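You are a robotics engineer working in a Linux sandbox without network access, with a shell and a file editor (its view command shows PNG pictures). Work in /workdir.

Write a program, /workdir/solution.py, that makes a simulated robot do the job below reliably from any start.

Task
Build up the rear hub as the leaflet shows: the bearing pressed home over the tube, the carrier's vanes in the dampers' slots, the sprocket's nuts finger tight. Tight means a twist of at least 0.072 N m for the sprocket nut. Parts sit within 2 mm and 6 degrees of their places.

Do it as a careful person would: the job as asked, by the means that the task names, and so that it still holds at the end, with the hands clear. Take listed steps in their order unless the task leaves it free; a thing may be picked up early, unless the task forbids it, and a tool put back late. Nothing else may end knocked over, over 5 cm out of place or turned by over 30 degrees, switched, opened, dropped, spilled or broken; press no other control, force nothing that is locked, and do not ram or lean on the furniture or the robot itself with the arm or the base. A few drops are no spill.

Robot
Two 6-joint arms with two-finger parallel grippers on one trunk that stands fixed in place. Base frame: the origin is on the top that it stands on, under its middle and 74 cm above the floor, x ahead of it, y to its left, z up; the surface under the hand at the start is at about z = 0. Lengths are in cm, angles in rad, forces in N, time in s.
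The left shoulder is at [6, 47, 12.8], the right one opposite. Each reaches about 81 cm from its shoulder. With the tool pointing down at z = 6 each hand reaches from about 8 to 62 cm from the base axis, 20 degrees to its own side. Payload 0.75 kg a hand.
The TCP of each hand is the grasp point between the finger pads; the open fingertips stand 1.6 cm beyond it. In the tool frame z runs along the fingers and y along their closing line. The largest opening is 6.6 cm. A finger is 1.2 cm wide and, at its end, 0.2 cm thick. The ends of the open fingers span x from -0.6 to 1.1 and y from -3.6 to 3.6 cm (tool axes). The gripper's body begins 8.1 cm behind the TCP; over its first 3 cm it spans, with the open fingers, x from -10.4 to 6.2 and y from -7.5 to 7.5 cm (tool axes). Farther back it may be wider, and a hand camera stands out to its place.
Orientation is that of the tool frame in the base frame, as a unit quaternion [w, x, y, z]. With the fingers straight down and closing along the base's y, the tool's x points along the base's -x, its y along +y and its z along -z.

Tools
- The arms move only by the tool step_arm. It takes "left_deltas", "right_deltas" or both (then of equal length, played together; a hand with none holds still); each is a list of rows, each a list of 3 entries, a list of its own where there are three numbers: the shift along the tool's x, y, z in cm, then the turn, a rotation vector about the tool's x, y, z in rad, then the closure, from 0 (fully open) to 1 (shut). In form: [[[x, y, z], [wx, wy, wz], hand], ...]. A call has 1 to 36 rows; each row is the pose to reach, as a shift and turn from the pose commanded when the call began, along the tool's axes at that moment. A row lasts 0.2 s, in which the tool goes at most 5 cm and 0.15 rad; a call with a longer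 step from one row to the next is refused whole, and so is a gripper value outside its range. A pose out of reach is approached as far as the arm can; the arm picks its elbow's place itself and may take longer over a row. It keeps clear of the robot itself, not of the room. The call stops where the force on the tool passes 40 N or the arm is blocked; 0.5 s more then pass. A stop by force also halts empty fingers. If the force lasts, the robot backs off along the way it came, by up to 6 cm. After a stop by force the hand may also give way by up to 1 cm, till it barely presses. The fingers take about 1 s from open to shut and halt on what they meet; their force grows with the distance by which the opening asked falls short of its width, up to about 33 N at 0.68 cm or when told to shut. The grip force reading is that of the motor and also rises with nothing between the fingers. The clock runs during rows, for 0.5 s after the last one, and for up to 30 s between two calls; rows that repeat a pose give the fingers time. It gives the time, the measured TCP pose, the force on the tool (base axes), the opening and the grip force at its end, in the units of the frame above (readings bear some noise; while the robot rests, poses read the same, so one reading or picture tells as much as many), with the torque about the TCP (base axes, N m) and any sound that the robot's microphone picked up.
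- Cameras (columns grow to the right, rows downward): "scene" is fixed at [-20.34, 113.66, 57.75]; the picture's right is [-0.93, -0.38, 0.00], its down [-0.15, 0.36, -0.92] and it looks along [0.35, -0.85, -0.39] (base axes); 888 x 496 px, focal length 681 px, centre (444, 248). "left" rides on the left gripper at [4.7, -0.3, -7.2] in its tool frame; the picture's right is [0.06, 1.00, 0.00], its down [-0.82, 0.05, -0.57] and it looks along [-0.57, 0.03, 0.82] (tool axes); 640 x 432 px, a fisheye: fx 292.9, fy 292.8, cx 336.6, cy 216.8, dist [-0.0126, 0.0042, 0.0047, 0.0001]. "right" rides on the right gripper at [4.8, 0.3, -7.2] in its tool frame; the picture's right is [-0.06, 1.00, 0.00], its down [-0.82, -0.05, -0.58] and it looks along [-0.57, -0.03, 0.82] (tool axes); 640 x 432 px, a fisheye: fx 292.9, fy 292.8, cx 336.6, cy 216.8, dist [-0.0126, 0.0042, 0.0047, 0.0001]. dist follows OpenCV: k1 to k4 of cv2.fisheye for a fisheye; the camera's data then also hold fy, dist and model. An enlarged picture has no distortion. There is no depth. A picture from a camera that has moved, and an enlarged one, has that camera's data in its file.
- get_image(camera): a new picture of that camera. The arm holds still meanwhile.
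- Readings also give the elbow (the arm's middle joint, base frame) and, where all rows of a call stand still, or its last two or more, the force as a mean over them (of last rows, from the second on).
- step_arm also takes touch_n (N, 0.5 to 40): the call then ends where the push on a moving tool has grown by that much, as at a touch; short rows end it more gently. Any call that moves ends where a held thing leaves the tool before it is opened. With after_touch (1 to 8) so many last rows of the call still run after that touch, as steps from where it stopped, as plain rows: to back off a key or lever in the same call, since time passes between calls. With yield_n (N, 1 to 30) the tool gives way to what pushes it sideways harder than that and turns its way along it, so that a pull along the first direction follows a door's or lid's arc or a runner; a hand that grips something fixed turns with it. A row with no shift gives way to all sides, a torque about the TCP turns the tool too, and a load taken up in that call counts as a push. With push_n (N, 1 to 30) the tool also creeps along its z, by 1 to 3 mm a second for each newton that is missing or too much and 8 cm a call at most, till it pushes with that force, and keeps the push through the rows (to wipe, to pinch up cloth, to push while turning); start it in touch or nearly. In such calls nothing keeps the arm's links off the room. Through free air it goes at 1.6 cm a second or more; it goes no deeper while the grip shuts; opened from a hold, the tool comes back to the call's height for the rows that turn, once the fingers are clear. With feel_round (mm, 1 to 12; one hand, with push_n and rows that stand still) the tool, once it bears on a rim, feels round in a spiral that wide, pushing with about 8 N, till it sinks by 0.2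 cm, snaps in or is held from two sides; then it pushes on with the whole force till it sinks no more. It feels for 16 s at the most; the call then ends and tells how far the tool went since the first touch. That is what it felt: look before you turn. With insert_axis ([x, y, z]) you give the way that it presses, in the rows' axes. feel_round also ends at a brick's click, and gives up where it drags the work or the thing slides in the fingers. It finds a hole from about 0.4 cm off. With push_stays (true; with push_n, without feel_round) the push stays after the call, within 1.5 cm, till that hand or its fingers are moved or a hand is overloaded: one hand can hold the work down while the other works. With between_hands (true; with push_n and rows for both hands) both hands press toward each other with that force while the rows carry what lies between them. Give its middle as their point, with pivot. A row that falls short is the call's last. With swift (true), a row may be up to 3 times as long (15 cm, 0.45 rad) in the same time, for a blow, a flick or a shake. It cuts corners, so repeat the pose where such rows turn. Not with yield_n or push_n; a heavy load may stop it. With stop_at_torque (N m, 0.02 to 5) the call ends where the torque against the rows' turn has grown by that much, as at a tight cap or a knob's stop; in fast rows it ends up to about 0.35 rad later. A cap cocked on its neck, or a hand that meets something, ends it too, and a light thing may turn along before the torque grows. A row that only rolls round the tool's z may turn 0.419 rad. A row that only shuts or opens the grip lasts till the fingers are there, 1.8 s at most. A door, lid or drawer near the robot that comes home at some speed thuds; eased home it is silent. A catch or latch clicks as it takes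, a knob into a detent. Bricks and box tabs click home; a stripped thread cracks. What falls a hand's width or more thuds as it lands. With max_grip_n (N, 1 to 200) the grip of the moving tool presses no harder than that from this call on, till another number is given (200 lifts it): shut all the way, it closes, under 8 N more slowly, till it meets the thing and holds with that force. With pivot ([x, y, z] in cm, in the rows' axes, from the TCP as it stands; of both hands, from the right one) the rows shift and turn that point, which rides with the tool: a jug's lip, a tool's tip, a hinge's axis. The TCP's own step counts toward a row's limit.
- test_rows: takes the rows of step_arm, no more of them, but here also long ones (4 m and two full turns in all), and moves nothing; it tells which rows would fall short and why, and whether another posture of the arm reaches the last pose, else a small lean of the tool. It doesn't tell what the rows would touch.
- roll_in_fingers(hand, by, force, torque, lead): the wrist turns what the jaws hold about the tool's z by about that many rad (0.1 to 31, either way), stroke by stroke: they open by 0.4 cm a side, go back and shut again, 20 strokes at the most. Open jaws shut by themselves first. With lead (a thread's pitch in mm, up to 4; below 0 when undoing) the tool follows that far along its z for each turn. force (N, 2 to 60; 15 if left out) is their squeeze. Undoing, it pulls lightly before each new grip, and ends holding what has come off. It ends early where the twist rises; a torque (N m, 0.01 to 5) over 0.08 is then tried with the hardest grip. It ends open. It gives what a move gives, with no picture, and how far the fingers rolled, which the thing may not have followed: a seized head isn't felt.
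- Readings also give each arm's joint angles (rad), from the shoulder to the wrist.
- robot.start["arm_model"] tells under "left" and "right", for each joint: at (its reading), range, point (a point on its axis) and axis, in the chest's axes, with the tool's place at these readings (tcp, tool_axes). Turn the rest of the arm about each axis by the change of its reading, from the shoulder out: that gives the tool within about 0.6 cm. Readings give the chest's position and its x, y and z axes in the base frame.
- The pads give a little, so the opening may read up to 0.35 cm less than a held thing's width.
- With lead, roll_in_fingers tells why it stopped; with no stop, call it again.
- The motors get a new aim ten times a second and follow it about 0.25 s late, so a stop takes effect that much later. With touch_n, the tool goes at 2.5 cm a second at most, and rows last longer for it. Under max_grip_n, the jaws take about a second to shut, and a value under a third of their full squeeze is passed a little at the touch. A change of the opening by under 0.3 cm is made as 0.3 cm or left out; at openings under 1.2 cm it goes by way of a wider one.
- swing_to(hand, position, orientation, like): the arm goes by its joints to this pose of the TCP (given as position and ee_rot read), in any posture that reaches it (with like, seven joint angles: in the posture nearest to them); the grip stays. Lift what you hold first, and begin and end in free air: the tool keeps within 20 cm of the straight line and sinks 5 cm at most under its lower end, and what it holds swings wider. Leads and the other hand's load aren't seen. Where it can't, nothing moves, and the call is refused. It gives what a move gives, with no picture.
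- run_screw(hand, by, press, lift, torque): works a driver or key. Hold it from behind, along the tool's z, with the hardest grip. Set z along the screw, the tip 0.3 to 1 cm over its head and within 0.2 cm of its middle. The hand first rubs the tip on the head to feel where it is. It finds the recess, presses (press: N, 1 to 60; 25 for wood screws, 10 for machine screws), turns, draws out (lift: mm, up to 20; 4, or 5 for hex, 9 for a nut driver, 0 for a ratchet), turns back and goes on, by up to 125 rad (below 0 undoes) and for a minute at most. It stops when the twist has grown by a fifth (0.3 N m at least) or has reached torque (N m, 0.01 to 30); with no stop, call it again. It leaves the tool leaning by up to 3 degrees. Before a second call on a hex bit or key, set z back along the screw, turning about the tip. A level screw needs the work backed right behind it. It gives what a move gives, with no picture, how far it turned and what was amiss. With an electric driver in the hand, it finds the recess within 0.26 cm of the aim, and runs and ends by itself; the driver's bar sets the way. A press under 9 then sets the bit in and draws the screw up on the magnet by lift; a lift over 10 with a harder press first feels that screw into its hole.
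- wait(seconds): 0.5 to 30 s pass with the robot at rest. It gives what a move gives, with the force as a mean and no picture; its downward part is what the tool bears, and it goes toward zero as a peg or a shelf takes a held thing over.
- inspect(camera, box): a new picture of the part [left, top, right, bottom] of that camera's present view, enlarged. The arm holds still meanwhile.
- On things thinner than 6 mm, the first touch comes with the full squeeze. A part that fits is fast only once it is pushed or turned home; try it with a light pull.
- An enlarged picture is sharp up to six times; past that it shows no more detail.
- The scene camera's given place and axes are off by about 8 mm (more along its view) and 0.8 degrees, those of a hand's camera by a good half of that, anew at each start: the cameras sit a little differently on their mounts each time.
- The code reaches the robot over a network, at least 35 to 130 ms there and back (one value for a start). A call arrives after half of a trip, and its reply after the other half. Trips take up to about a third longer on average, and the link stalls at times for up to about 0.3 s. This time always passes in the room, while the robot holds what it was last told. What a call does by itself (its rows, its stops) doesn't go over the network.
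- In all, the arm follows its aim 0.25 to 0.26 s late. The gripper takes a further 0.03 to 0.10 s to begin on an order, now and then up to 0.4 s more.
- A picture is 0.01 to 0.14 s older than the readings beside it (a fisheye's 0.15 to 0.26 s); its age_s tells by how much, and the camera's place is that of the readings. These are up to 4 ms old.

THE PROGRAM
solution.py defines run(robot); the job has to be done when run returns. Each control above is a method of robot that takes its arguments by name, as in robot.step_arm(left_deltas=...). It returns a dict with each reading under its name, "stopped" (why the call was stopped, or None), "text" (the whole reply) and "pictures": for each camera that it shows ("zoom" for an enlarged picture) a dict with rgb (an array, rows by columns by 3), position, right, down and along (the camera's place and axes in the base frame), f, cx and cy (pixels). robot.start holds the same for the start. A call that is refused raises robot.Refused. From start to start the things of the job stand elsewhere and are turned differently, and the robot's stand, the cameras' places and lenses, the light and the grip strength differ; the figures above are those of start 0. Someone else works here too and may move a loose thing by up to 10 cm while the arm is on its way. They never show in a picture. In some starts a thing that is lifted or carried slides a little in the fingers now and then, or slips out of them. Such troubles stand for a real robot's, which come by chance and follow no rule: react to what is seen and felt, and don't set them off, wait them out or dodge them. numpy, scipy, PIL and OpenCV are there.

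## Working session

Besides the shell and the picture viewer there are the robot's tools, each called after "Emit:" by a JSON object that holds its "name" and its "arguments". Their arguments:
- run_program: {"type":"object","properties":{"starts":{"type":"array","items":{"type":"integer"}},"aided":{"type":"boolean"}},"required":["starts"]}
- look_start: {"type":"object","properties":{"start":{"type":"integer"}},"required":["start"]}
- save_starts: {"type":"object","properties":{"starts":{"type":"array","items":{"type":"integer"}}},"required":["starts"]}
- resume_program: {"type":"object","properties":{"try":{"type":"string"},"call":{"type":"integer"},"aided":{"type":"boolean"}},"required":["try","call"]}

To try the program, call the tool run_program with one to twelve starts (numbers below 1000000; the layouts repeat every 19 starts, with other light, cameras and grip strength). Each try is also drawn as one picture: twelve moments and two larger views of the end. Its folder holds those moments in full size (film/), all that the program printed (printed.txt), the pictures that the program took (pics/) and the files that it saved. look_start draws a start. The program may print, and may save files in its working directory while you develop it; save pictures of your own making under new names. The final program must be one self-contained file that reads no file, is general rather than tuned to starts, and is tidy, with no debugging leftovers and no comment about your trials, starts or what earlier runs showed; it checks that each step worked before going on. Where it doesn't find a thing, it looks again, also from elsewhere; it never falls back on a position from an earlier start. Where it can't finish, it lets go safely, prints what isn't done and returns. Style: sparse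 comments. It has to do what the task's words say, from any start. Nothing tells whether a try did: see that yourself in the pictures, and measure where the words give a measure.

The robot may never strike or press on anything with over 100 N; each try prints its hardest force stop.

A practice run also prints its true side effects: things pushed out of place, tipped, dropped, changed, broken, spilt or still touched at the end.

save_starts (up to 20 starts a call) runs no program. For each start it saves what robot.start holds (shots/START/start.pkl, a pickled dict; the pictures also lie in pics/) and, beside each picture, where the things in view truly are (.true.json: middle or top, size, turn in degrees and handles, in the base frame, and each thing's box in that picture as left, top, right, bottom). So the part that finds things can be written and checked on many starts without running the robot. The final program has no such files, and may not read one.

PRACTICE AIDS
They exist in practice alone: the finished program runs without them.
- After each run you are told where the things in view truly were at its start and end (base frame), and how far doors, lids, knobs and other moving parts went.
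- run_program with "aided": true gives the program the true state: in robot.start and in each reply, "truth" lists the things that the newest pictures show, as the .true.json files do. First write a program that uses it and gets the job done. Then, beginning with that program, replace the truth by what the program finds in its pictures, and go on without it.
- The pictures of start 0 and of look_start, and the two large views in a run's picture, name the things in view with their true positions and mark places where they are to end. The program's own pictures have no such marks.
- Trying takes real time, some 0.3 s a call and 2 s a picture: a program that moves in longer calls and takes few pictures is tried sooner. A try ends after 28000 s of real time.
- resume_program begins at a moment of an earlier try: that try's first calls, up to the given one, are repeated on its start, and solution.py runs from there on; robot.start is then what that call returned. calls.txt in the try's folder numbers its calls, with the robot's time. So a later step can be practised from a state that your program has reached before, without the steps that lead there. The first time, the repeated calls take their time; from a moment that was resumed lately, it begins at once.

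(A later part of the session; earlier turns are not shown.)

```bash
cd /workdir && cat src/a_geom.py src/b_view.py
```

```text
"""Builds up a rear hub: tube, bearing, four dampers, carrier, sprocket, four nuts. Lengths in cm."""
import cv2
import numpy as np
from scipy.optimize import least_squares
from scipy.spatial.transform import Rotation

PI = np.pi
norm, inv = np.linalg.norm, np.linalg.inv


# ---------------------------------------------------------------- geometry

def rot(vector):
    return cv2.Rodrigues(np.array(vector, float))[0]


def rotvec(R):
    return Rotation.from_matrix(R[:3, :3]).as_rotvec()


def frame(p=(0, 0, 0), R=None):
    T = np.eye(4)
    T[:3, 3] = p
    if R is not None:
        T[:3, :3] = R
    return T


def upright(x=0.0, y=0.0, z=0.0, yaw=0.0):
    return frame((x, y, z), rot((0, 0, yaw)))


def nudge(d):
    return frame(d[3:], rot(d[:3]))


def offset(A, B):
    """Turn and shift that take frame A to frame B, in A's axes."""
    D = inv(A) @ B
    return np.r_[rotvec(D), D[:3, 3]]


def put(T, points):
    return np.asarray(points, float) @ T[:3, :3].T + T[:3, 3]


def wrap(angle, period=2 * PI):
    return (angle + period / 2) % period - period / 2


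def heading(T):
    return np.arctan2(T[1, 0], T[0, 0])


def tilt(T):
    return np.arccos(min(1.0, T[2, 2]))


def levelled(T, z=None):
    return upright(T[0, 3], T[1, 3], T[2, 3] if z is None else z, heading(T))


def apart(A, B):
    return norm(A[:2, 3] - B[:2, 3])


def polar(r, angle):
    return np.array([r * np.cos(angle), r * np.sin(angle)])


def off_segment(points, a, b):
    """How far points of the plane lie from the segment a-b."""
    d = b - a
    t = np.clip(((points - a) * d).sum(-1) / ((d * d).sum(-1) + 1e-9), 0, 1)
    return norm(points - a - t[..., None] * d, axis=-1)


def motions(T):
    """Takes a small turn and shift given in a frame at T to the same motion in the frame that T is given in."""
    R = T[:3, :3]
    return np.block([[R, np.zeros((3, 3))], [np.cross(T[:3, 3], R.T).T, R]])


def raised(T, dz):
    return frame((0, 0, dz)) @ T


def at_height(T, z):
    return raised(T, z - T[2, 3])


def turned(T, n):
    return [T @ upright(yaw=2 * PI * k / n) for k in range(n)]


# ---------------------------------------------------------------- shapes of the parts

def arc(r, z, n, centre=(0, 0), span=PI):
    a = ((np.arange(n) + 0.5) / n * 2 - 1) * span
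    return np.c_[centre[0] + r * np.cos(a), centre[1] + r * np.sin(a), 0 * a + z, -np.sin(a), np.cos(a), 0 * a]


def drum(r, height, centre=(0, 0)):
    return np.vstack([arc(r, z, 16, centre)[:, :3] for z in (0, height)])


def line(a, b, n):
    a, b = np.array(a, float), np.array(b, float)
    along = a + ((np.arange(n) + 0.5) / n)[:, None] * (b - a)
    return np.c_[along, np.tile((b - a) / norm(b - a), (n, 1))]


def around(edges, n, first=0.0):
    E = np.vstack(edges)
    turns = [rot((0, 0, first + 2 * PI * i / n)) for i in range(n)]
    return [np.c_[E[:, :3] @ R.T, E[:, 3:] @ R.T] for R in turns]


class Shape:
    """Edge samples (place, tangent), upright cylinders seen by their outline, and a height map. Fold 0 is round."""
    CELL = 0.04

    def __init__(self, name, fold, radius, height, edges, relief=lambda x, y, r: 0 * r, posts=(), turns=1):
        self.name, self.fold, self.radius, self.height = name, fold, radius, height
        self.edges, self.posts = np.vstack(edges), posts
        self.turns = np.arange(turns) * 2 * PI / max(fold, 1) / turns
        self.level = np.percentile(self.edges[:, 2], 65)
        self.half = int(radius / self.CELL) + 6
        x, y = np.meshgrid(*[np.arange(-self.half, self.half + 1) * self.CELL] * 2, indexing='ij')
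        self.relief = cv2.erode(relief(x, y, np.hypot(x, y)).astype(np.float32), np.ones((3, 3), np.uint8))

    def samples(self, eye):
        edges = [self.edges]
        for centre, r, z0, z1, n in self.posts:
            d = eye[:2] - centre
            if norm(d) > 1.5 * r:
                for side in (-1, 1):
                    xy = centre + polar(r, np.arctan2(d[1], d[0]) + side * np.arccos(r / norm(d)))
                    edges.append(line((*xy, z0), (*xy, z1), n))
        return np.vstack(edges)

    def hides(self, points, eye):
        ray = eye - points
        ray /= norm(ray, axis=1)[:, None]
        rise = np.maximum(ray[:, 2], 0.2)
        first = np.maximum(0.12, -points[:, 2] / rise)
        last = np.maximum(first, (self.height - points[:, 2]) / rise)
        t = first[:, None] + (last - first)[:, None] * np.linspace(0, 1, 28) ** 1.5
        Q = points[:, None] + ray[:, None] * t[..., None]
        i = np.clip(np.rint(Q[..., :2] / self.CELL).astype(int) + self.half, 0, 2 * self.half)
        top = self.relief[i[..., 0], i[..., 1]]
        return ((top > 0) & (Q[..., 2] < top - 0.07)).any(1)


BOSS_TOP, SEAT, RIM, POCKET = 7.05, 5.85, 6.0, 4.6
PLATE, STEP, STUD_TOP, BOLT_CIRCLE = 2.3, 3.1, 4.4, 4.5
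STUDS = [polar(BOLT_CIRCLE, PI / 4 + k * PI / 2) for k in range(4)]
DAMPER_AXIS = 3.85
DAMPER_BLOCK = np.array([(-1.36, 0.5), (1.87, 0.5), (1.6, 1.82), (1.03, 3.0), (0.42, 3.8), (-1.83, 1.56)])


def off_stud(x, y):
    return np.hypot(abs(x) - STUDS[0][0], abs(y) - STUDS[0][1])


def make_hub():
    edges = [arc(6.4, RIM, 72), arc(5.79, RIM, 72), arc(2.4, BOSS_TOP, 40), arc(1.95, BOSS_TOP, 36),
             arc(0.945, 5.7, 24), arc(1.1, SEAT, 16), arc(1.88, SEAT, 20), arc(7.2, 4.41, 72), arc(5.79, POCKET, 40)]
    edges += around([line((2.6, s, 5.94), (5.6, s, 5.94), 8) for s in (-0.245, 0.245)], 4, PI / 4)
    edges += around([arc(0.16, 4.41, 4, (6.82, 0))], 20)

    def relief(x, y, r):
        rib = np.minimum(abs(x - y), abs(x + y)) < 0.35
        return np.select([r < 0.95, r < 1.9, r < 2.4, (r < 5.8) & rib, r < 5.8, r < 6.4, r < 7.2],
                         [1, SEAT, BOSS_TOP, 5.95, POCKET, RIM, 4.4], 0)
    return Shape('hub', 4, 7.2, BOSS_TOP, edges, relief, turns=12)


def make_tube():
    edges = [arc(0.595, 4.8, 24), arc(0.725, 4.8, 16), arc(0.825, 4.7, 24), arc(0.825, 0.1, 20)]
    return Shape('tube', 0, 0.825, 4.8, edges, lambda x, y, r: ((r > 0.6) & (r < 0.825)) * 4.72,
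                 [(np.zeros(2), 0.825, 0.2, 4.6, 16)])


def make_bearing():
    edges = [arc(1.545, 1.2, 48), arc(0.888, 1.2, 36), arc(1.84, 1.11, 36), arc(1.84, 0.06, 36), arc(0.595, 1.11, 20)]
    return Shape('bearing', 0, 1.85, 1.2, edges, lambda x, y, r: ((r > 0.6) & (r < 1.85)) * 1.15,
                 [(np.zeros(2), 1.84, 0.15, 1.05, 4)])


def make_damper():
    edges = []
    sides = list(zip(DAMPER_BLOCK, np.roll(DAMPER_BLOCK, -1, 0)))
    for flip in ((1, 1), (1, -1)):
        for a, b in sides:
            trim = 0.15 * (b - a) / norm(b - a)
            edges += [line((*(a + trim) * flip, z), (*(b - trim) * flip, z), int(norm(b - a) * 3.5) + 1)
                      for z in (0.06, 2.33)]

    def relief(x, y, r):
        block = np.all([(b[0] - a[0]) * (abs(y) - a[1]) > (b[1] - a[1]) * (x - a[0]) for a, b in sides], 0)
        return np.select([block, (abs(y) < 0.6) & (x > -1.05) & (x < 1.5)], [2.35, 0.4], 0)
    return Shape('damper', 1, 3.9, 2.4, edges, relief, turns=40)


def make_carrier():
    edges = [arc(6.4, PLATE - 0.1, 90), arc(6.4, 0.63, 72), arc(2.71, STEP, 32), arc(2.85, PLATE + 0.02, 32),
             arc(1.7, 4.6, 32), arc(1.8, STEP, 24), arc(0.63, 4.6, 24)]
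    edges += [arc(r, z, 12, c) for c in STUDS for r, z in ((0.29, STUD_TOP), (0.39, PLATE))]
    posts = [(c, 0.39, PLATE + 0.1, STUD_TOP - 0.15, 9) for c in STUDS] + [(np.zeros(2), 1.8, STEP, 4.5, 5)]

    def relief(x, y, r):
        return np.select([r < 0.63, r < 1.8, r < 2.85, off_stud(x, y) < 0.39, r < 6.4],
                         [2, 4.55, STEP - 0.05, STUD_TOP - 0.05, PLATE - 0.05], 0)
    return Shape('carrier', 4, 6.4, 4.6, edges, relief, posts, turns=12)


def make_sprocket():
    edges, w = [], 0.417
    for z, n in ((0.6, 2), (0.0, 1)):
        window = [arc(4.03, z, 4 * n, span=w), arc(5.98, z, 6 * n, span=w)]
        window += [line((*polar(4.1, s), z), (*polar(5.9, s), z), 3 * n) for s in (-w, w)]
        edges += [arc(2.895, z, 24 * n)] + around(window, 4) + [arc(0.455, z, 6 * n, c) for c in STUDS]
    edges += around([line((7.21, 0.29 * s, 0.6), (7.55, 0.11 * s, 0.6), 1) for s in (-1, 1)], 36)
    edges += around([line((6.905, -0.05, 0.6), (6.905, 0.05, 0.6), 1)], 36, PI / 36)

    def relief(x, y, r):
        a = np.arctan2(y, x)
        window = (abs(wrap(a, PI / 2)) < w) & (r > 4.03) & (r < 5.98)
        rim = 6.9 + 0.7 * np.clip(1.15 - abs(wrap(a, PI / 18)) / 0.062, 0, 1)
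        return ((r > 2.9) & (r < rim) & ~window & (off_stud(x, y) > 0.455)) * 0.6
    return Shape('sprocket', 4, 7.6, 0.6, edges, relief, turns=20)


def make_nut():
    edges = [arc(0.428, 1.05, 30), arc(0.845, 0.1, 30)]
    edges += around([line((0.65, -0.32, 1.05), (0.65, 0.32, 1.05), 6), line((0.65, 0.375, 0.35), (0.65, 0.375, 1), 3)], 6)

    def relief(x, y, r):
        return np.select([r < 0.43, r * np.cos(wrap(np.arctan2(y, x), PI / 3)) < 0.65, r < 0.85], [0, 1.05, 0.1], 0)
    return Shape('nut', 6, 0.85, 1.05, edges, relief, turns=3)


def make_leaflet():
    def at(slope, y):
        return -9.65 + 0.5 * slope, y, 0.5 + 0.866 * slope
    edges = [line(at(s, -21), at(s, 21), 40) for s in (0, 29.7)] + [line(at(0, y), at(29.7, y), 30) for y in (-21, 21)]
    edges += [line(at(s, -20), at(s, 20), 20) for s in (9.7, 18.3)]
    edges += [line(at(1.15, y), at(26.75, y), 15) for y in (-6.65, 6.65)]
    return Shape('leaflet', 1, 1, 26.5, edges)


HUB, TUBE, BEARING, DAMPER = make_hub(), make_tube(), make_bearing(), make_damper()
CARRIER, SPROCKET, NUT, LEAFLET = make_carrier(), make_sprocket(), make_nut(), make_leaflet()
STAND = Shape('stand', 0, 6.8, 2.2, [arc(6.8, 2.2, 8)])


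# ---------------------------------------------------------------- pictures

class View:
    """One picture. Poses in it are in the camera's frame; `told` is where the camera is said to be."""

    def __init__(self, picture):
        self.rgb = picture['rgb']
        self.size = np.array(self.rgb.shape[1::-1])
        self.f = np.array([picture['f'], picture.get('fy', picture['f'])])
        self.centre = np.array([picture['cx'], picture['cy']]) - 0.5
        self.dist = picture['dist'] if picture.get('model') == 'fisheye' else None
        U, _, V = np.linalg.svd(np.array([picture['right'], picture['down'], picture['along']]).T)
        self.told = self.pose = frame(picture['position'], U @ V)
        tone = np.sqrt(self.rgb.astype(np.float32))
        self.tone = cv2.GaussianBlur(tone * float(180 / max(np.percentile(tone[::8, ::8], 75), 6)), (0, 0), 0.9)
        self.marked = (cv2.Sobel(self.tone, -1, 1, 0) ** 2 + cv2.Sobel(self.tone, -1, 0, 1) ** 2).sum(2) > 60 ** 2
        self.free = np.ones(self.rgb.shape[:2], np.uint8)
        if self.dist is not None:
            v, u = np.indices(self.free.shape)
            self.free[np.hypot(u - self.centre[0], v - self.centre[1]) > 1.06 * self.f[0]] = 0

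    def pixels(self, P):
        if self.dist is None:
            return P[..., :2] / np.maximum(P[..., 2:], 0.1) * self.f + self.centre
        r = norm(P[..., :2], axis=-1, keepdims=True) + 1e-9
        theta = np.minimum(np.arctan2(r, P[..., 2:]), 1.5)
        return P[..., :2] / r * theta * np.polyval([*self.dist[::-1], 1], theta ** 2) * self.f + self.centre

    def rays(self, uv):
        xy = (np.asarray(uv, float) - self.centre) / self.f
        if self.dist is not None:
            r = theta = norm(xy, axis=-1, keepdims=True) + 1e-9
            for _ in range(4):
                theta = r / np.polyval([*self.dist[::-1], 1], theta ** 2)
            return np.concatenate([xy / r * np.sin(theta), np.cos(theta)], -1)
        return np.concatenate([xy, np.ones_like(xy[..., :1])], -1)

    def shows(self, uv):
        i = np.clip(np.rint(uv).astype(int), 0, self.size - 1)
        return (uv > 3).all(-1) & (uv < self.size - 4).all(-1) & (self.free[i[..., 1], i[..., 0]] > 0)

    def area(self, points, margin=0):
        """The pixels that the hull of these points covers."""
        mask, points = np.zeros_like(self.free), points[points[:, 2] > 0.5]
        if len(points) > 2:
            hull = cv2.convexHull(np.clip(self.pixels(points), -3000, 3000).astype(np.int32))
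            cv2.fillConvexPoly(mask, hull, 1)
            cv2.polylines(mask, [hull], True, 1, 2 * margin + 1)
        return mask > 0

    def block(self, points):
        self.free[self.area(points, 3)] = 0

    def marks(self, points):
        """How many pixels of sharp edges show within the hull of these points; the bare table has next to none."""
        return int((self.area(points) & self.marked & (self.free > 0)).sum())

    def clues(self, z, step, least):
        """The squares of a level grid in which the picture shows something."""
        rays = self.rays(np.argwhere(self.marked & (self.free > 0))[:, ::-1]) @ self.pose[:3, :3].T
        rays, eye = rays[rays[:, 2] < -0.6 * norm(rays, axis=1)], self.pose[:3, 3]
        squares = np.rint((eye[:2] + rays[:, :2] * (z - eye[2]) / rays[:, 2:]) / step) @ (1, 1j)
        squares, counts = np.unique(squares, return_counts=True)
        return [(s.real * step, s.imag * step) for s in squares[counts >= least]]

    @staticmethod
    def unhidden(shape, C, E, others):
        for other, D in [(shape, C), *others]:
            E = E[~other.hides(put(inv(D) @ C, E[:, :3]), inv(D)[:3, 3])]
        return E

    def outline(self, shape, C, others=()):
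        """The visible edge samples of a shape at C: places on the shape, pixels, unit normals."""
        E = shape.samples(inv(C)[:3, 3])
        E = self.unhidden(shape, C, E[self.shows(self.pixels(put(C, E[:, :3])))], others)
        uv = self.pixels(put(C, E[:, :3]))
        t = self.pixels(put(C, E[:, :3] + 0.01 * E[:, 3:])) - uv
        t /= norm(t, axis=1)[:, None] + 1e-12
        return E[:, :3], uv, t[:, ::-1] * (-1, 1)

    def edges(self, uv, normal, reach):
        """For each sample, how far along its normal the likeliest edge lies, and how strong it is."""
        k = np.arange(-int(2 * reach + 2), int(2 * reach + 2) + 1.0)
        profile = 0
        for side in (-1.5, 0, 1.5):
            q = uv[:, None] + normal[:, None] * k[:, None] + side * normal[:, None, ::-1] * (1, -1)
            profile = profile + cv2.remap(self.tone, q.astype(np.float32), None, cv2.INTER_LINEAR,
                                          borderMode=cv2.BORDER_REPLICATE) / 3
        g = norm(profile[:, 2:] - profile[:, :-2], axis=2)
        a, b, c, k = g[:, :-2], g[:, 1:-1], g[:, 2:], k[2:-2]
        merit = np.minimum(b, 25) ** 0.7 * ((b > a) & (b >= c)) * np.exp(-0.5 * (k / reach) ** 2)
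        i, j = np.arange(len(g)), merit.argmax(1)
        a, b, c = a[i, j], b[i, j], c[i, j]
        shift = k[j] + np.clip(0.5 * (a - c) / np.minimum(a - 2 * b + c, -1e-6), -1, 1)
        return shift, np.clip((b - 3) / 9, 0, 1) * (merit[i, j] > 0)

    def slopes(self, C, P, uv, normal):
        """How the samples move along their normals with a turn and shift of the shape."""
        g = np.stack([((self.pixels(put(C, P + 0.01 * e)) - uv) * normal).sum(1) / 0.01 for e in np.eye(3)], 1)
        return np.c_[np.cross(P, g), g]

    def fit(self, shape, C, expected, sigma, others=(), reaches=(7, 5, 3, 2, 1.5)):
        """Settles the shape's edges on the picture's, with `expected` +- `sigma` as what is known before."""
        sigma = np.diag(sigma) if np.ndim(sigma) == 1 else sigma
        prior = inv(sigma @ sigma.T)
        for reach in reaches:
            P, uv, normal = self.outline(shape, C, others)
            if len(P) < 12:
                return Match(C, 0.0, 0, prior * 0)
            shift, strength = self.edges(uv, normal, reach)
            J, step, known = self.slopes(C, P, uv, normal), np.zeros(6), offset(C, expected)
            for scale in (1.0, 0.6, 0.35, 0.3):
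                w = strength / (1 + ((shift - J @ step) / (scale * reach)) ** 2)
                w = w / (0.25 + 0.004 * len(P))
                info = J.T @ (J * w[:, None])
                step = np.linalg.solve(info + prior, J.T @ (w * shift) + prior @ known)
            C = C @ nudge(step)
        agree = strength * np.exp(-0.5 * ((shift - J @ step) / 0.9) ** 2)
        return Match(C, float(agree.mean()), len(P), info)

    def seek(self, shape, C, spread, turns=(0.0,), others=(), count=2):
        """The likeliest poses within `spread` of C, found by sliding the outline over the picture seen square on."""
        eye = inv(C)[:3, 3]
        cell = max(min(0.2, shape.radius / 11), norm(eye) / self.f[0], spread / 170)
        n, outlines = int(np.ceil(spread / cell)), []
        for turn in turns:
            T = upright(yaw=turn)
            E = self.unhidden(shape, C @ T, shape.samples(put(inv(T), eye)), others)
            ends = [put(T, P) - eye for P in (E[:, :3], E[:, :3] + 0.01 * E[:, 3:])]
            a, b = (eye[:2] + P[:, :2] * (shape.level - eye[2]) / np.minimum(P[:, 2:], -1) for P in ends)
            kinds = np.rint(np.arctan2(*(b - a).T[::-1]) / PI * 8 + 4).astype(int) % 8
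            near = norm(a, axis=1) < shape.radius + 2 * shape.height + 3
            outlines.append(np.c_[kinds, np.rint(a / cell).astype(int)][near])
        m = max(abs(outline[:, 1:]).max(initial=1) for outline in outlines)
        maps = self.edge_maps(C @ upright(z=shape.level), cell, n + m)
        votes = np.zeros((len(turns), 2 * n + 1, 2 * n + 1), np.float32)
        for tally, outline in zip(votes, outlines):
            for kind, u, v in outline + (0, m, m):
                tally += maps[kind, v:v + 2 * n + 1, u:u + 2 * n + 1]
            tally /= len(outline) + 5
        best, found = votes.max(0), []
        for _ in range(count):
            v, u = np.unravel_index(best.argmax(), best.shape)
            found.append(C @ upright((u - n) * cell, (v - n) * cell, 0, turns[votes[:, v, u].argmax()]))
            cv2.circle(best, (int(u), int(v)), max(3, int(min(spread / 5, shape.radius / 2) / cell)), -1e6, -1)
        return found

    def edge_maps(self, C, cell, n):
        """How clearly an edge of each of eight directions shows, over a square of the plane of C."""
        steps = (np.arange(4 * n + 2) / 2 - n - 0.25) * cell
        uv = self.pixels(C[:3, 3] + steps[:, None, None] * C[:3, 1] + steps[:, None] * C[:3, 0]).astype(np.float32)
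        flat, free = (cv2.resize(cv2.remap(image, uv, None, cv2.INTER_LINEAR), (2 * n + 1, 2 * n + 1),
                                 interpolation=cv2.INTER_AREA) for image in (self.tone, self.free.astype(np.float32)))
        gx, gy = cv2.Sobel(flat, -1, 1, 0) / 8, cv2.Sobel(flat, -1, 0, 1) / 8
        xx, xy, yy = (gx * gx).sum(2), (gx * gy).sum(2), (gy * gy).sum(2)
        power = np.array([xx * c * c + 2 * xy * c * s + yy * s * s for c, s in polar(1, np.arange(8) * PI / 8).T.tolist()])
        top = power.max(0) + 1e-6
        maps = (power / top) ** 2 / (1 + 5 / np.sqrt(top)) * cv2.erode((free > 0.99).astype(np.uint8), None)
        maps -= 0.7 * maps.mean(0)
        return np.array([cv2.GaussianBlur(m, (0, 0), 0.7) for m in maps])


class Match:
    def __init__(self, pose, score, samples, info):
        self.pose, self.score, self.samples, self.info = pose, score, samples, info
```

```bash
cd /workdir && cat src/c_kin.py src/d_arm.py src/e_cal.py src/g_grips.py
```

```text
# ---------------------------------------------------------------- the arms
# A "hand" frame has its origin between the fingertips, z up along the fingers, x away from the camera.

TIP = frame((0, 0, 1.6), np.diag([-1.0, 1.0, -1.0]))


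def about_y(a):
    c, s = np.cos(a), np.sin(a)
    return np.array([[c, 0, s], [0, 1, 0], [-s, 0, c]])


def about_z(a):
    c, s = np.cos(a), np.sin(a)
    return np.array([[c, -s, 0], [s, c, 0], [0, 0, 1]])


def leaning(angle, towards=0.0):
    """The fingers point that far from straight down, towards a heading."""
    return frame(R=about_z(towards) @ about_y(-angle) @ about_z(-towards))


def finger_edges(width):
    edges = []
    for s in (-1, 1):
        y = width / 2 - 0.01
        edges += [line((-0.72, s * y, 0), (0.08, s * y, 0), 10),
                  line((0.216, s * (y + 0.01), 0.1), (1.453, s * (y + 0.357), 3.5), 24),
                  line((-0.861, s * (y + 0.259), 0.2), (-1.323, s * (y + 1.273), 2.5), 20)]
    return Shape('fingers', 1, 1.5, 0.0, edges)


def finger_body(width, side):
    corners = [(-0.9, 0, 0), (0.2, 0, 0), (-0.9, 0.2, 0), (0.2, 0.2, 0), (2.2, 0.55, 5.5), (-1.3, 0.3, 2.5),
               (-1.4, 1.35, 2.5), (-1.9, 2.9, 5.5), (-1.9, 0.55, 5.5), (2.2, 3.5, 5.5)]
    return (np.array(corners) + (0, width / 2, 0)) * (1, side, 1)


class Linkage:
    """Joints: waist, upper arm from upright, elbow, forearm roll, wrist bend, wrist roll."""
    LOW = np.array([-2.9, -1.2, 0.5, -1.5, 0.25, -2.85])
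    HIGH = np.array([2.9, 1.35, 2.85, 1.5, 2.13, 2.85])

    def __init__(self, model, chest):
        points = np.array(model['point'])
        self.shoulder = points[1] + chest
        self.upper, self.fore = norm(points[3] - points[1]), norm(points[5] - points[3])
        self.palm = norm(model['tcp'] - points[5]) + TIP[2, 3]

    def hand(self, q):
        waist = about_z(q[0])
        fore = waist @ about_y(q[1] + q[2])
        R = fore @ about_z(q[3]) @ about_y(q[4]) @ about_z(q[5])
        p = self.upper * (waist @ about_y(q[1]))[:, 2] + self.fore * fore[:, 2] + self.palm * R[:, 2]
        return frame(self.shoulder + p, R @ TIP[:3, :3])

    def joints(self, H):
        w = H[:3, 3] + self.palm * H[:3, 2] - self.shoulder
        a, b = self.upper, self.fore
        elbow = np.arccos(np.clip((w @ w - a * a - b * b) / (2 * a * b), -1, 1))
        waist = np.arctan2(w[1], w[0])
        upper = np.arctan2(norm(w[:2]), w[2]) - np.arctan2(b * np.sin(elbow), a + b * np.cos(elbow))
        R = (about_z(waist) @ about_y(upper + elbow)).T @ H[:3, :3] @ TIP[:3, :3]
        return np.array([waist, upper, elbow, np.arctan2(R[1, 2], R[0, 2]), np.arccos(np.clip(R[2, 2], -1, 1)),
                         np.arctan2(R[2, 1], -R[2, 0])])

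    def course(self, H):
        """Bearing, range and height from the shoulder, then lean and twist: blends of these stay in reach."""
        d = H[:3, 3] - self.shoulder
        bearing = np.arctan2(d[1], d[0])
        R = about_z(-bearing) @ H[:3, :3]
        lean = np.array([-R[1, 2], R[0, 2], 0]) / np.sinc(tilt(R) / PI)
        return np.array([bearing, norm(d[:2]), d[2], lean[0], lean[1], heading(rot(-lean) @ R)])

    def on_course(self, c):
        return frame(self.shoulder + (*polar(c[1], c[0]), c[2]), about_z(c[0]) @ rot((c[3], c[4], 0)) @ about_z(c[5]))


class Hitch(Exception):
    """Something didn't go as planned, and the step has to be tried afresh."""


class Arm:
    """One arm, steered by where its hand truly is: the joints' zero errors and their play are allowed for."""
    PLAY = np.array([2.5, 12, 7.5, 2, 2, 2]) / 1000
    STIFFNESS = np.array([400, 370, 250, 100, 100, 100])
    OPEN = 6.6

    def __init__(self, robot, side):
        self.robot, self.side = robot, side
        self.links = Linkage(robot.start['arm_model'][side], robot.start['chest position'])
        self.zero, self.slack, self.closure = np.zeros(6), np.zeros(6), 0.0
        self.load = self.grip = self.held = None
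        self.parked, self.sounds = False, ''
        self.note(robot.start)
        self.lens = View(robot.start['pictures'][side])
        self.mount = self.nominal_mount = inv(self.hand) @ self.lens.told
        self.finger_matches = []

    def note(self, reply):
        w, x, y, z = reply[self.side + '_ee_rot']
        tool = frame(reply[self.side + '_position'], Rotation.from_quat([x, y, z, w]).as_matrix())
        self.q = self.links.joints(tool @ TIP)
        self.width, self.push = reply[self.side + '_width'], reply[self.side + '_contact_force'][2]
        self.twist, self.stopped = reply[self.side + '_moment'][2], reply.get('stopped')
        self.sounds += str(reply.get('heard') or '')

    @property
    def hand(self):
        return self.links.hand(self.q + self.zero)

    @property
    def height(self):
        return self.hand[2, 3]

    def camera(self, q):
        return self.links.hand(q + self.zero) @ self.mount

    def reaches(self, H):
        q = self.links.joints(H) - self.zero
        return bool(((q > self.links.LOW) & (q < self.links.HIGH)).all())

    def bearing(self, T):
        return np.arctan2(*(T[:2, 3] - self.links.shoulder[:2])[::-1])

    def span(self, T):
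        return norm(T[:2, 3] - self.links.shoulder[:2])

    def aloft(self, inward, span, lean=0.0):
        """A pose high over the table, swung that far from straight ahead towards the other arm."""
        return self.links.on_course([-np.sign(self.links.shoulder[1]) * inward, span, 11.5, 0, -lean, 0])

    def path(self, start, goal, pace):
        a, b = self.links.course(start), self.links.course(goal)
        d = b - a
        travel = norm([d[0] * max(a[1], b[1]), d[1], d[2]])
        turn = norm(d[3:5]) + abs(d[0] + d[5])
        n = max(travel / pace, turn / 0.13)
        ramp = np.r_[0.35, 0.7] if n > 3 else np.zeros(0)
        steps = np.r_[ramp, np.ones(int(np.ceil(max(n - 2 * ramp.sum(), 1)))), ramp[::-1]]
        return [self.links.on_course(a + d * t) for t in np.cumsum(steps) / steps.sum()]

    def send(self, rows, may_stop=False, **options):
        rows = [[list(map(float, r[3:])), list(map(float, r[:3])), float(self.closure)] for r in rows]
        self.note(self.robot.step_arm(**{self.side + '_deltas': rows}, **options))
        if self.stopped:
            self.slack = np.zeros(6)
        if self.load and self.width < self.grip.width - 0.45:
            lost, self.load = self.load, None
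            lost.pose, lost.known = levelled(self.hand @ self.held, 0), False
            raise Hitch(f'the {lost.shape.name} slipped out of the fingers')
        if self.stopped and not may_stop:
            raise Hitch(self.stopped)

    def follow(self, poses, hold=1):
        """Plays hand poses as rows, each joint being led by its play in the direction that it moves."""
        poses = list(poses)
        while poses:
            before = latest = self.q
            slack, rows = self.slack, []
            origin = last = self.links.hand(before + slack) @ TIP
            while poses and len(rows) < 28:
                aim = self.links.joints(poses.pop(0)) - self.zero
                moves = abs(aim - latest) > self.PLAY / 5 + 0.0005
                slack, latest = np.where(moves, np.sign(aim - latest) * self.PLAY, slack), np.where(moves, aim, latest)
                step = offset(last, self.links.hand(aim + slack) @ TIP)
                n = int(max(norm(step[:3]) / 0.145, norm(step[3:]) / 4.7)) + 1
                rows += [offset(origin, last @ nudge(step * (k + 1) / n)) for k in range(n)]
                last = last @ nudge(step)
            self.send((rows + rows[-1:] * hold)[:36])
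            moved = abs(self.q - before) > 0.003
            self.slack = np.where(moved, slack, np.clip(aim + slack - self.q, -self.PLAY, self.PLAY))

    def move(self, *goals, pace=4.0, hold=1):
        poses = [self.hand]
        for goal in goals:
            poses += self.path(poses[-1], goal, pace)
        self.follow(poses[1:], hold)

    def rise(self, dz, pace=1.5):
        self.move(raised(self.hand, dz), pace=pace)

    def line_up(self, goal, point=(0, 0, 0), within=0.05):
        """Comes down to just over the goal, so that every large joint ends turning one way, and trims the rest."""
        self.move(frame((*polar(0.65, self.bearing(goal) + PI / 2), 2.6)) @ goal, pace=3, hold=0)
        self.move(raised(goal, 1.7), raised(goal, 0.7), pace=0.5)
        for _ in range(6):
            H = self.hand
            here, miss = put(H, point), put(goal, point) - put(H, point)
            if norm(miss[:2]) < within and miss[2] > -0.45:
                return
            bend = np.clip(miss[:2] @ polar(1, self.bearing(H)), -0.15, 0.15) / self.links.palm
            drop = max(-miss[2], 0) * 0.4
            self.move(frame(here + (*miss[:2], -drop)) @ leaning(bend, self.bearing(H)) @ frame(-here) @ H, pace=0.5)
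        if norm((put(goal, point) - put(self.hand, point))[:2]) > 0.25:
            raise Hitch('the hand does not get to its place')

    def lower(self, z, step=0.45, touch=3.5):
        """Goes straight down to a height in short steps; stops early, and says so, where it touches something."""
        least = self.push
        for _ in range(int((self.height - z) / step) + 6):
            left = self.height - z
            if left < 0.08:
                return False
            self.rise(-min(step, left - 0.1 * (left > 0.4)), pace=0.4)
            if self.push > least + touch:
                return True
            least = min(least + 0.7, self.push)
        return self.height > z + 0.2

    def bear(self, force, rows):
        """Leads the joints by as much as they give under a straight downward push of this force."""
        before, slack, tip = self.q, self.slack, self.links.hand(self.q)[2, 3]
        levers = np.array([tip - self.links.hand(before + 1e-4 * e)[2, 3] for e in np.eye(6)]) * 100
        lead = force * levers / self.STIFFNESS
        origin = self.links.hand(before + slack) @ TIP
        aims = [before + slack + (lead - slack) * min(k / rows, 1) for k in range(1, rows + 3)]
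        self.send([offset(origin, self.links.hand(aim) @ TIP) for aim in aims], may_stop=True)
        if not self.stopped:
            self.slack = lead + before - self.q

    def feel_round(self):
        """Bearing lightly on a rim, circles till the held part sinks."""
        down = -(self.hand @ TIP)[2, :3]
        self.send([np.zeros(6)] * 2, may_stop=True, push_n=5, feel_round=3, insert_axis=down.tolist())

    def roll(self, angle, pace, **options):
        n = int(abs(angle) / pace) + 1
        self.send([np.r_[0, 0, angle * min(k / n, 1), 0, 0, 0] for k in range(1, n + 3)], **options)

    def set_opening(self, width):
        self.closure = np.clip(1 - width / self.OPEN, 0, 1)

    def jaws(self, width):
        self.set_opening(width)
        self.send([np.zeros(6)])

    def look(self, points=None, box=(176, 0, 496, 320)):
        """An enlarged picture, of these places if any are given, with the fingers masked."""
        if points is not None:
            uv = self.lens.pixels(put(inv(self.camera(self.q)), points))
            low, high = uv.min(0), uv.max(0)
            half = np.clip((high - low).max() / 2, 54, 214)
            middle = np.clip((low + high) / 2, half, self.lens.size - half)
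            box = [*(middle - half), *(middle + half)]
        view = View(self.robot.inspect(camera=self.side, box=[int(v) for v in box])['pictures']['zoom'])
        view.arm, view.q, view.pose = self, self.q, self.camera(self.q)
        view.load = self.load and (self.load.shape, inv(self.mount) @ self.held)
        for side in (-1, 1) if self.finger_matches else ():
            view.block(put(inv(self.mount), finger_body(self.width, side)))
        return view

    def find_mount(self):
        """Finds how the camera sits on the hand from pictures of the fingers."""
        views = []
        for width in (1.0, 3.6, self.OPEN):
            self.jaws(width)
            views.append((self.look(box=(186, 70, 486, 370)), finger_edges(self.width)))
        view, shape = views[1]
        starts = [C for depth in (-1.4, -0.7, 0, 0.7, 1.4)
                  for C in view.seek(shape, frame((0, 0, depth)) @ inv(self.nominal_mount), 1.6)]
        tries = [[v.fit(s, C, C, [0.015] * 3 + [0.5] * 3, reaches=(12, 8, 5, 3, 2, 1.5)) for v, s in views]
                 for C in starts]
        best = max(tries, key=lambda matches: sum(m.score for m in matches))
        if min(m.score for m in best) < 0.45:
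            raise Hitch('the fingers do not show clearly')
        info = sum(m.info for m in best) + np.diag([4e3] * 3 + [1] * 3)
        pull = sum(m.info @ offset(best[1].pose, m.pose) for m in best)
        self.mount, self.finger_matches = inv(best[1].pose @ nudge(np.linalg.solve(info, pull))), best


def weight(info, turn, shift):
    """Root of a match's information, capped by what the shapes and the arm's model are good for."""
    covariance = inv(info + 1e-6 * np.eye(6)) + np.diag([turn ** 2] * 3 + [shift ** 2] * 3)
    return np.linalg.cholesky(inv(covariance)).T


def calibrate(arms, sightings):
    """Finds the joints' zero errors and the cameras' mounts from (view, thing, match) of things at rest.

    Returns the sightings that agree with the result."""
    things = list({id(t): t for _, t, _ in sightings}.values())
    rests = [t.pose for t in things]
    usual = np.r_[0.012, 0.005, 0.005, 0.045, 0.045, 0.045, [0.009] * 3, 0.5, 0.5, 1.0]
    weights = [weight(m.info, 0.002, 0.03) for _, _, m in sightings]
    finger_weights = [[weight(m.info, 0.003, 0.03) for m in arm.finger_matches] for arm in arms]

    def misfit(x):
        out = []
        for arm, own, roots in zip(arms, x[:12 * len(arms)].reshape(-1, 12), finger_weights):
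            arm.zero, arm.mount = own[:6], arm.nominal_mount @ nudge(own[6:])
            out += [own / usual] + [W @ offset(m.pose, inv(arm.mount)) for m, W in zip(arm.finger_matches, roots)]
        for thing, rest, own in zip(things, rests, x[12 * len(arms):].reshape(-1, 3)):
            thing.pose = rest @ upright(own[0], own[1], 0, own[2])
        for (view, thing, match), W in zip(sightings, weights):
            miss = offset(match.pose, inv(view.arm.camera(view.q)) @ thing.pose)
            miss[2] = wrap(miss[2], 2 * PI / thing.shape.fold)
            out.append(W @ miss)
        return np.concatenate(out)

    x = np.concatenate([np.r_[arm.zero, offset(arm.nominal_mount, arm.mount)] for arm in arms]
                       + [np.zeros(3 * len(things))])
    x = least_squares(misfit, x, loss='soft_l1', x_scale='jac', max_nfev=25).x
    x = least_squares(misfit, x, loss='cauchy', f_scale=2.5, x_scale='jac', max_nfev=15).x
    misses = norm(misfit(x)[-6 * len(sightings):].reshape(-1, 6), axis=1)
    return [sighting for sighting, miss in zip(sightings, misses) if miss < 9]


# ---------------------------------------------------------------- handling

class Grip:
    """A way to hold a part: the hand's pose in the part's frame, the width held and the opening to come with."""

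    def __init__(self, place, yaw, width, opening, lean=0.0, ahead=0.25, cost=0.0):
        self.width, self.opening, self.cost = width, opening, cost + 4 * abs(lean)
        self.pose = upright(*place, yaw) @ leaning(lean) @ frame((ahead, 0, 0))


def grips_for(shape, lean):
    if shape is TUBE:
        return [Grip((0, 0, 3.4), 0, 1.55, 3.4, lean)]
    if shape is BEARING:
        return [Grip((0, 0, 0.5), 0, 3.55, 5.2, lean)]
    if shape is DAMPER:
        return [grip for s in (-1, 1) for flip in (0, PI) for grip in (
            Grip((-0.14, 1.72 * s, 1.55), 0.443 * s + PI / 2 + flip, 2.98, 4.8, lean),
            Grip((0.42, 2.15 * s, 1.7), flip, 3.05, 3.8, lean, cost=3))]
    if shape is CARRIER:
        return [Grip((0, 0, 3.35), k * PI / 12, 3.47, 5.0, lean) for k in range(6)]
    if shape is SPROCKET:
        return [Grip((3.46, 0, 0.2), s * PI / 2, 1.12, 2.0, lean) for s in (-1, 1)]
    if shape is NUT:
        return [Grip((0, 0, 0.42), PI / 2, 1.2, 2.8, lean, 0.2)]
    return [Grip((0, 0, 6.2), k * PI / 12, 4.7, 6.4, lean) for k in range(6)]


RAIL = np.array([(x, y, h) for x in (-3.2, 2.4) for y in (-7.5, -3.7, 0, 3.7, 7.5) for h in (8, 10.5)])
HOUSING = np.array([(-6.4, y, h) for y in (-1.2, 1.2) for h in (7.7, 10.3)]
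                   + [(x, y, h) for x in (6, 11.5) for y in (-2.3, 2.3) for h in (9.7, 15.5)]
                   + [(x, y, h) for x in (-3.3, 3.3) for y in (-3.3, 3.3) for h in (16, 24)])


def hand_points(width):
    fingers = [(x, s * y, h) for h in (0, 1.5, 3, 4.5, 6) for x in (-0.9 - 0.22 * h, -0.3, 0.2 + 0.37 * h)
               for y in (width / 2, width / 2 + 0.3 + 0.46 * h) for s in (-1, 1)]
    return np.vstack([fingers, RAIL, HOUSING])
```

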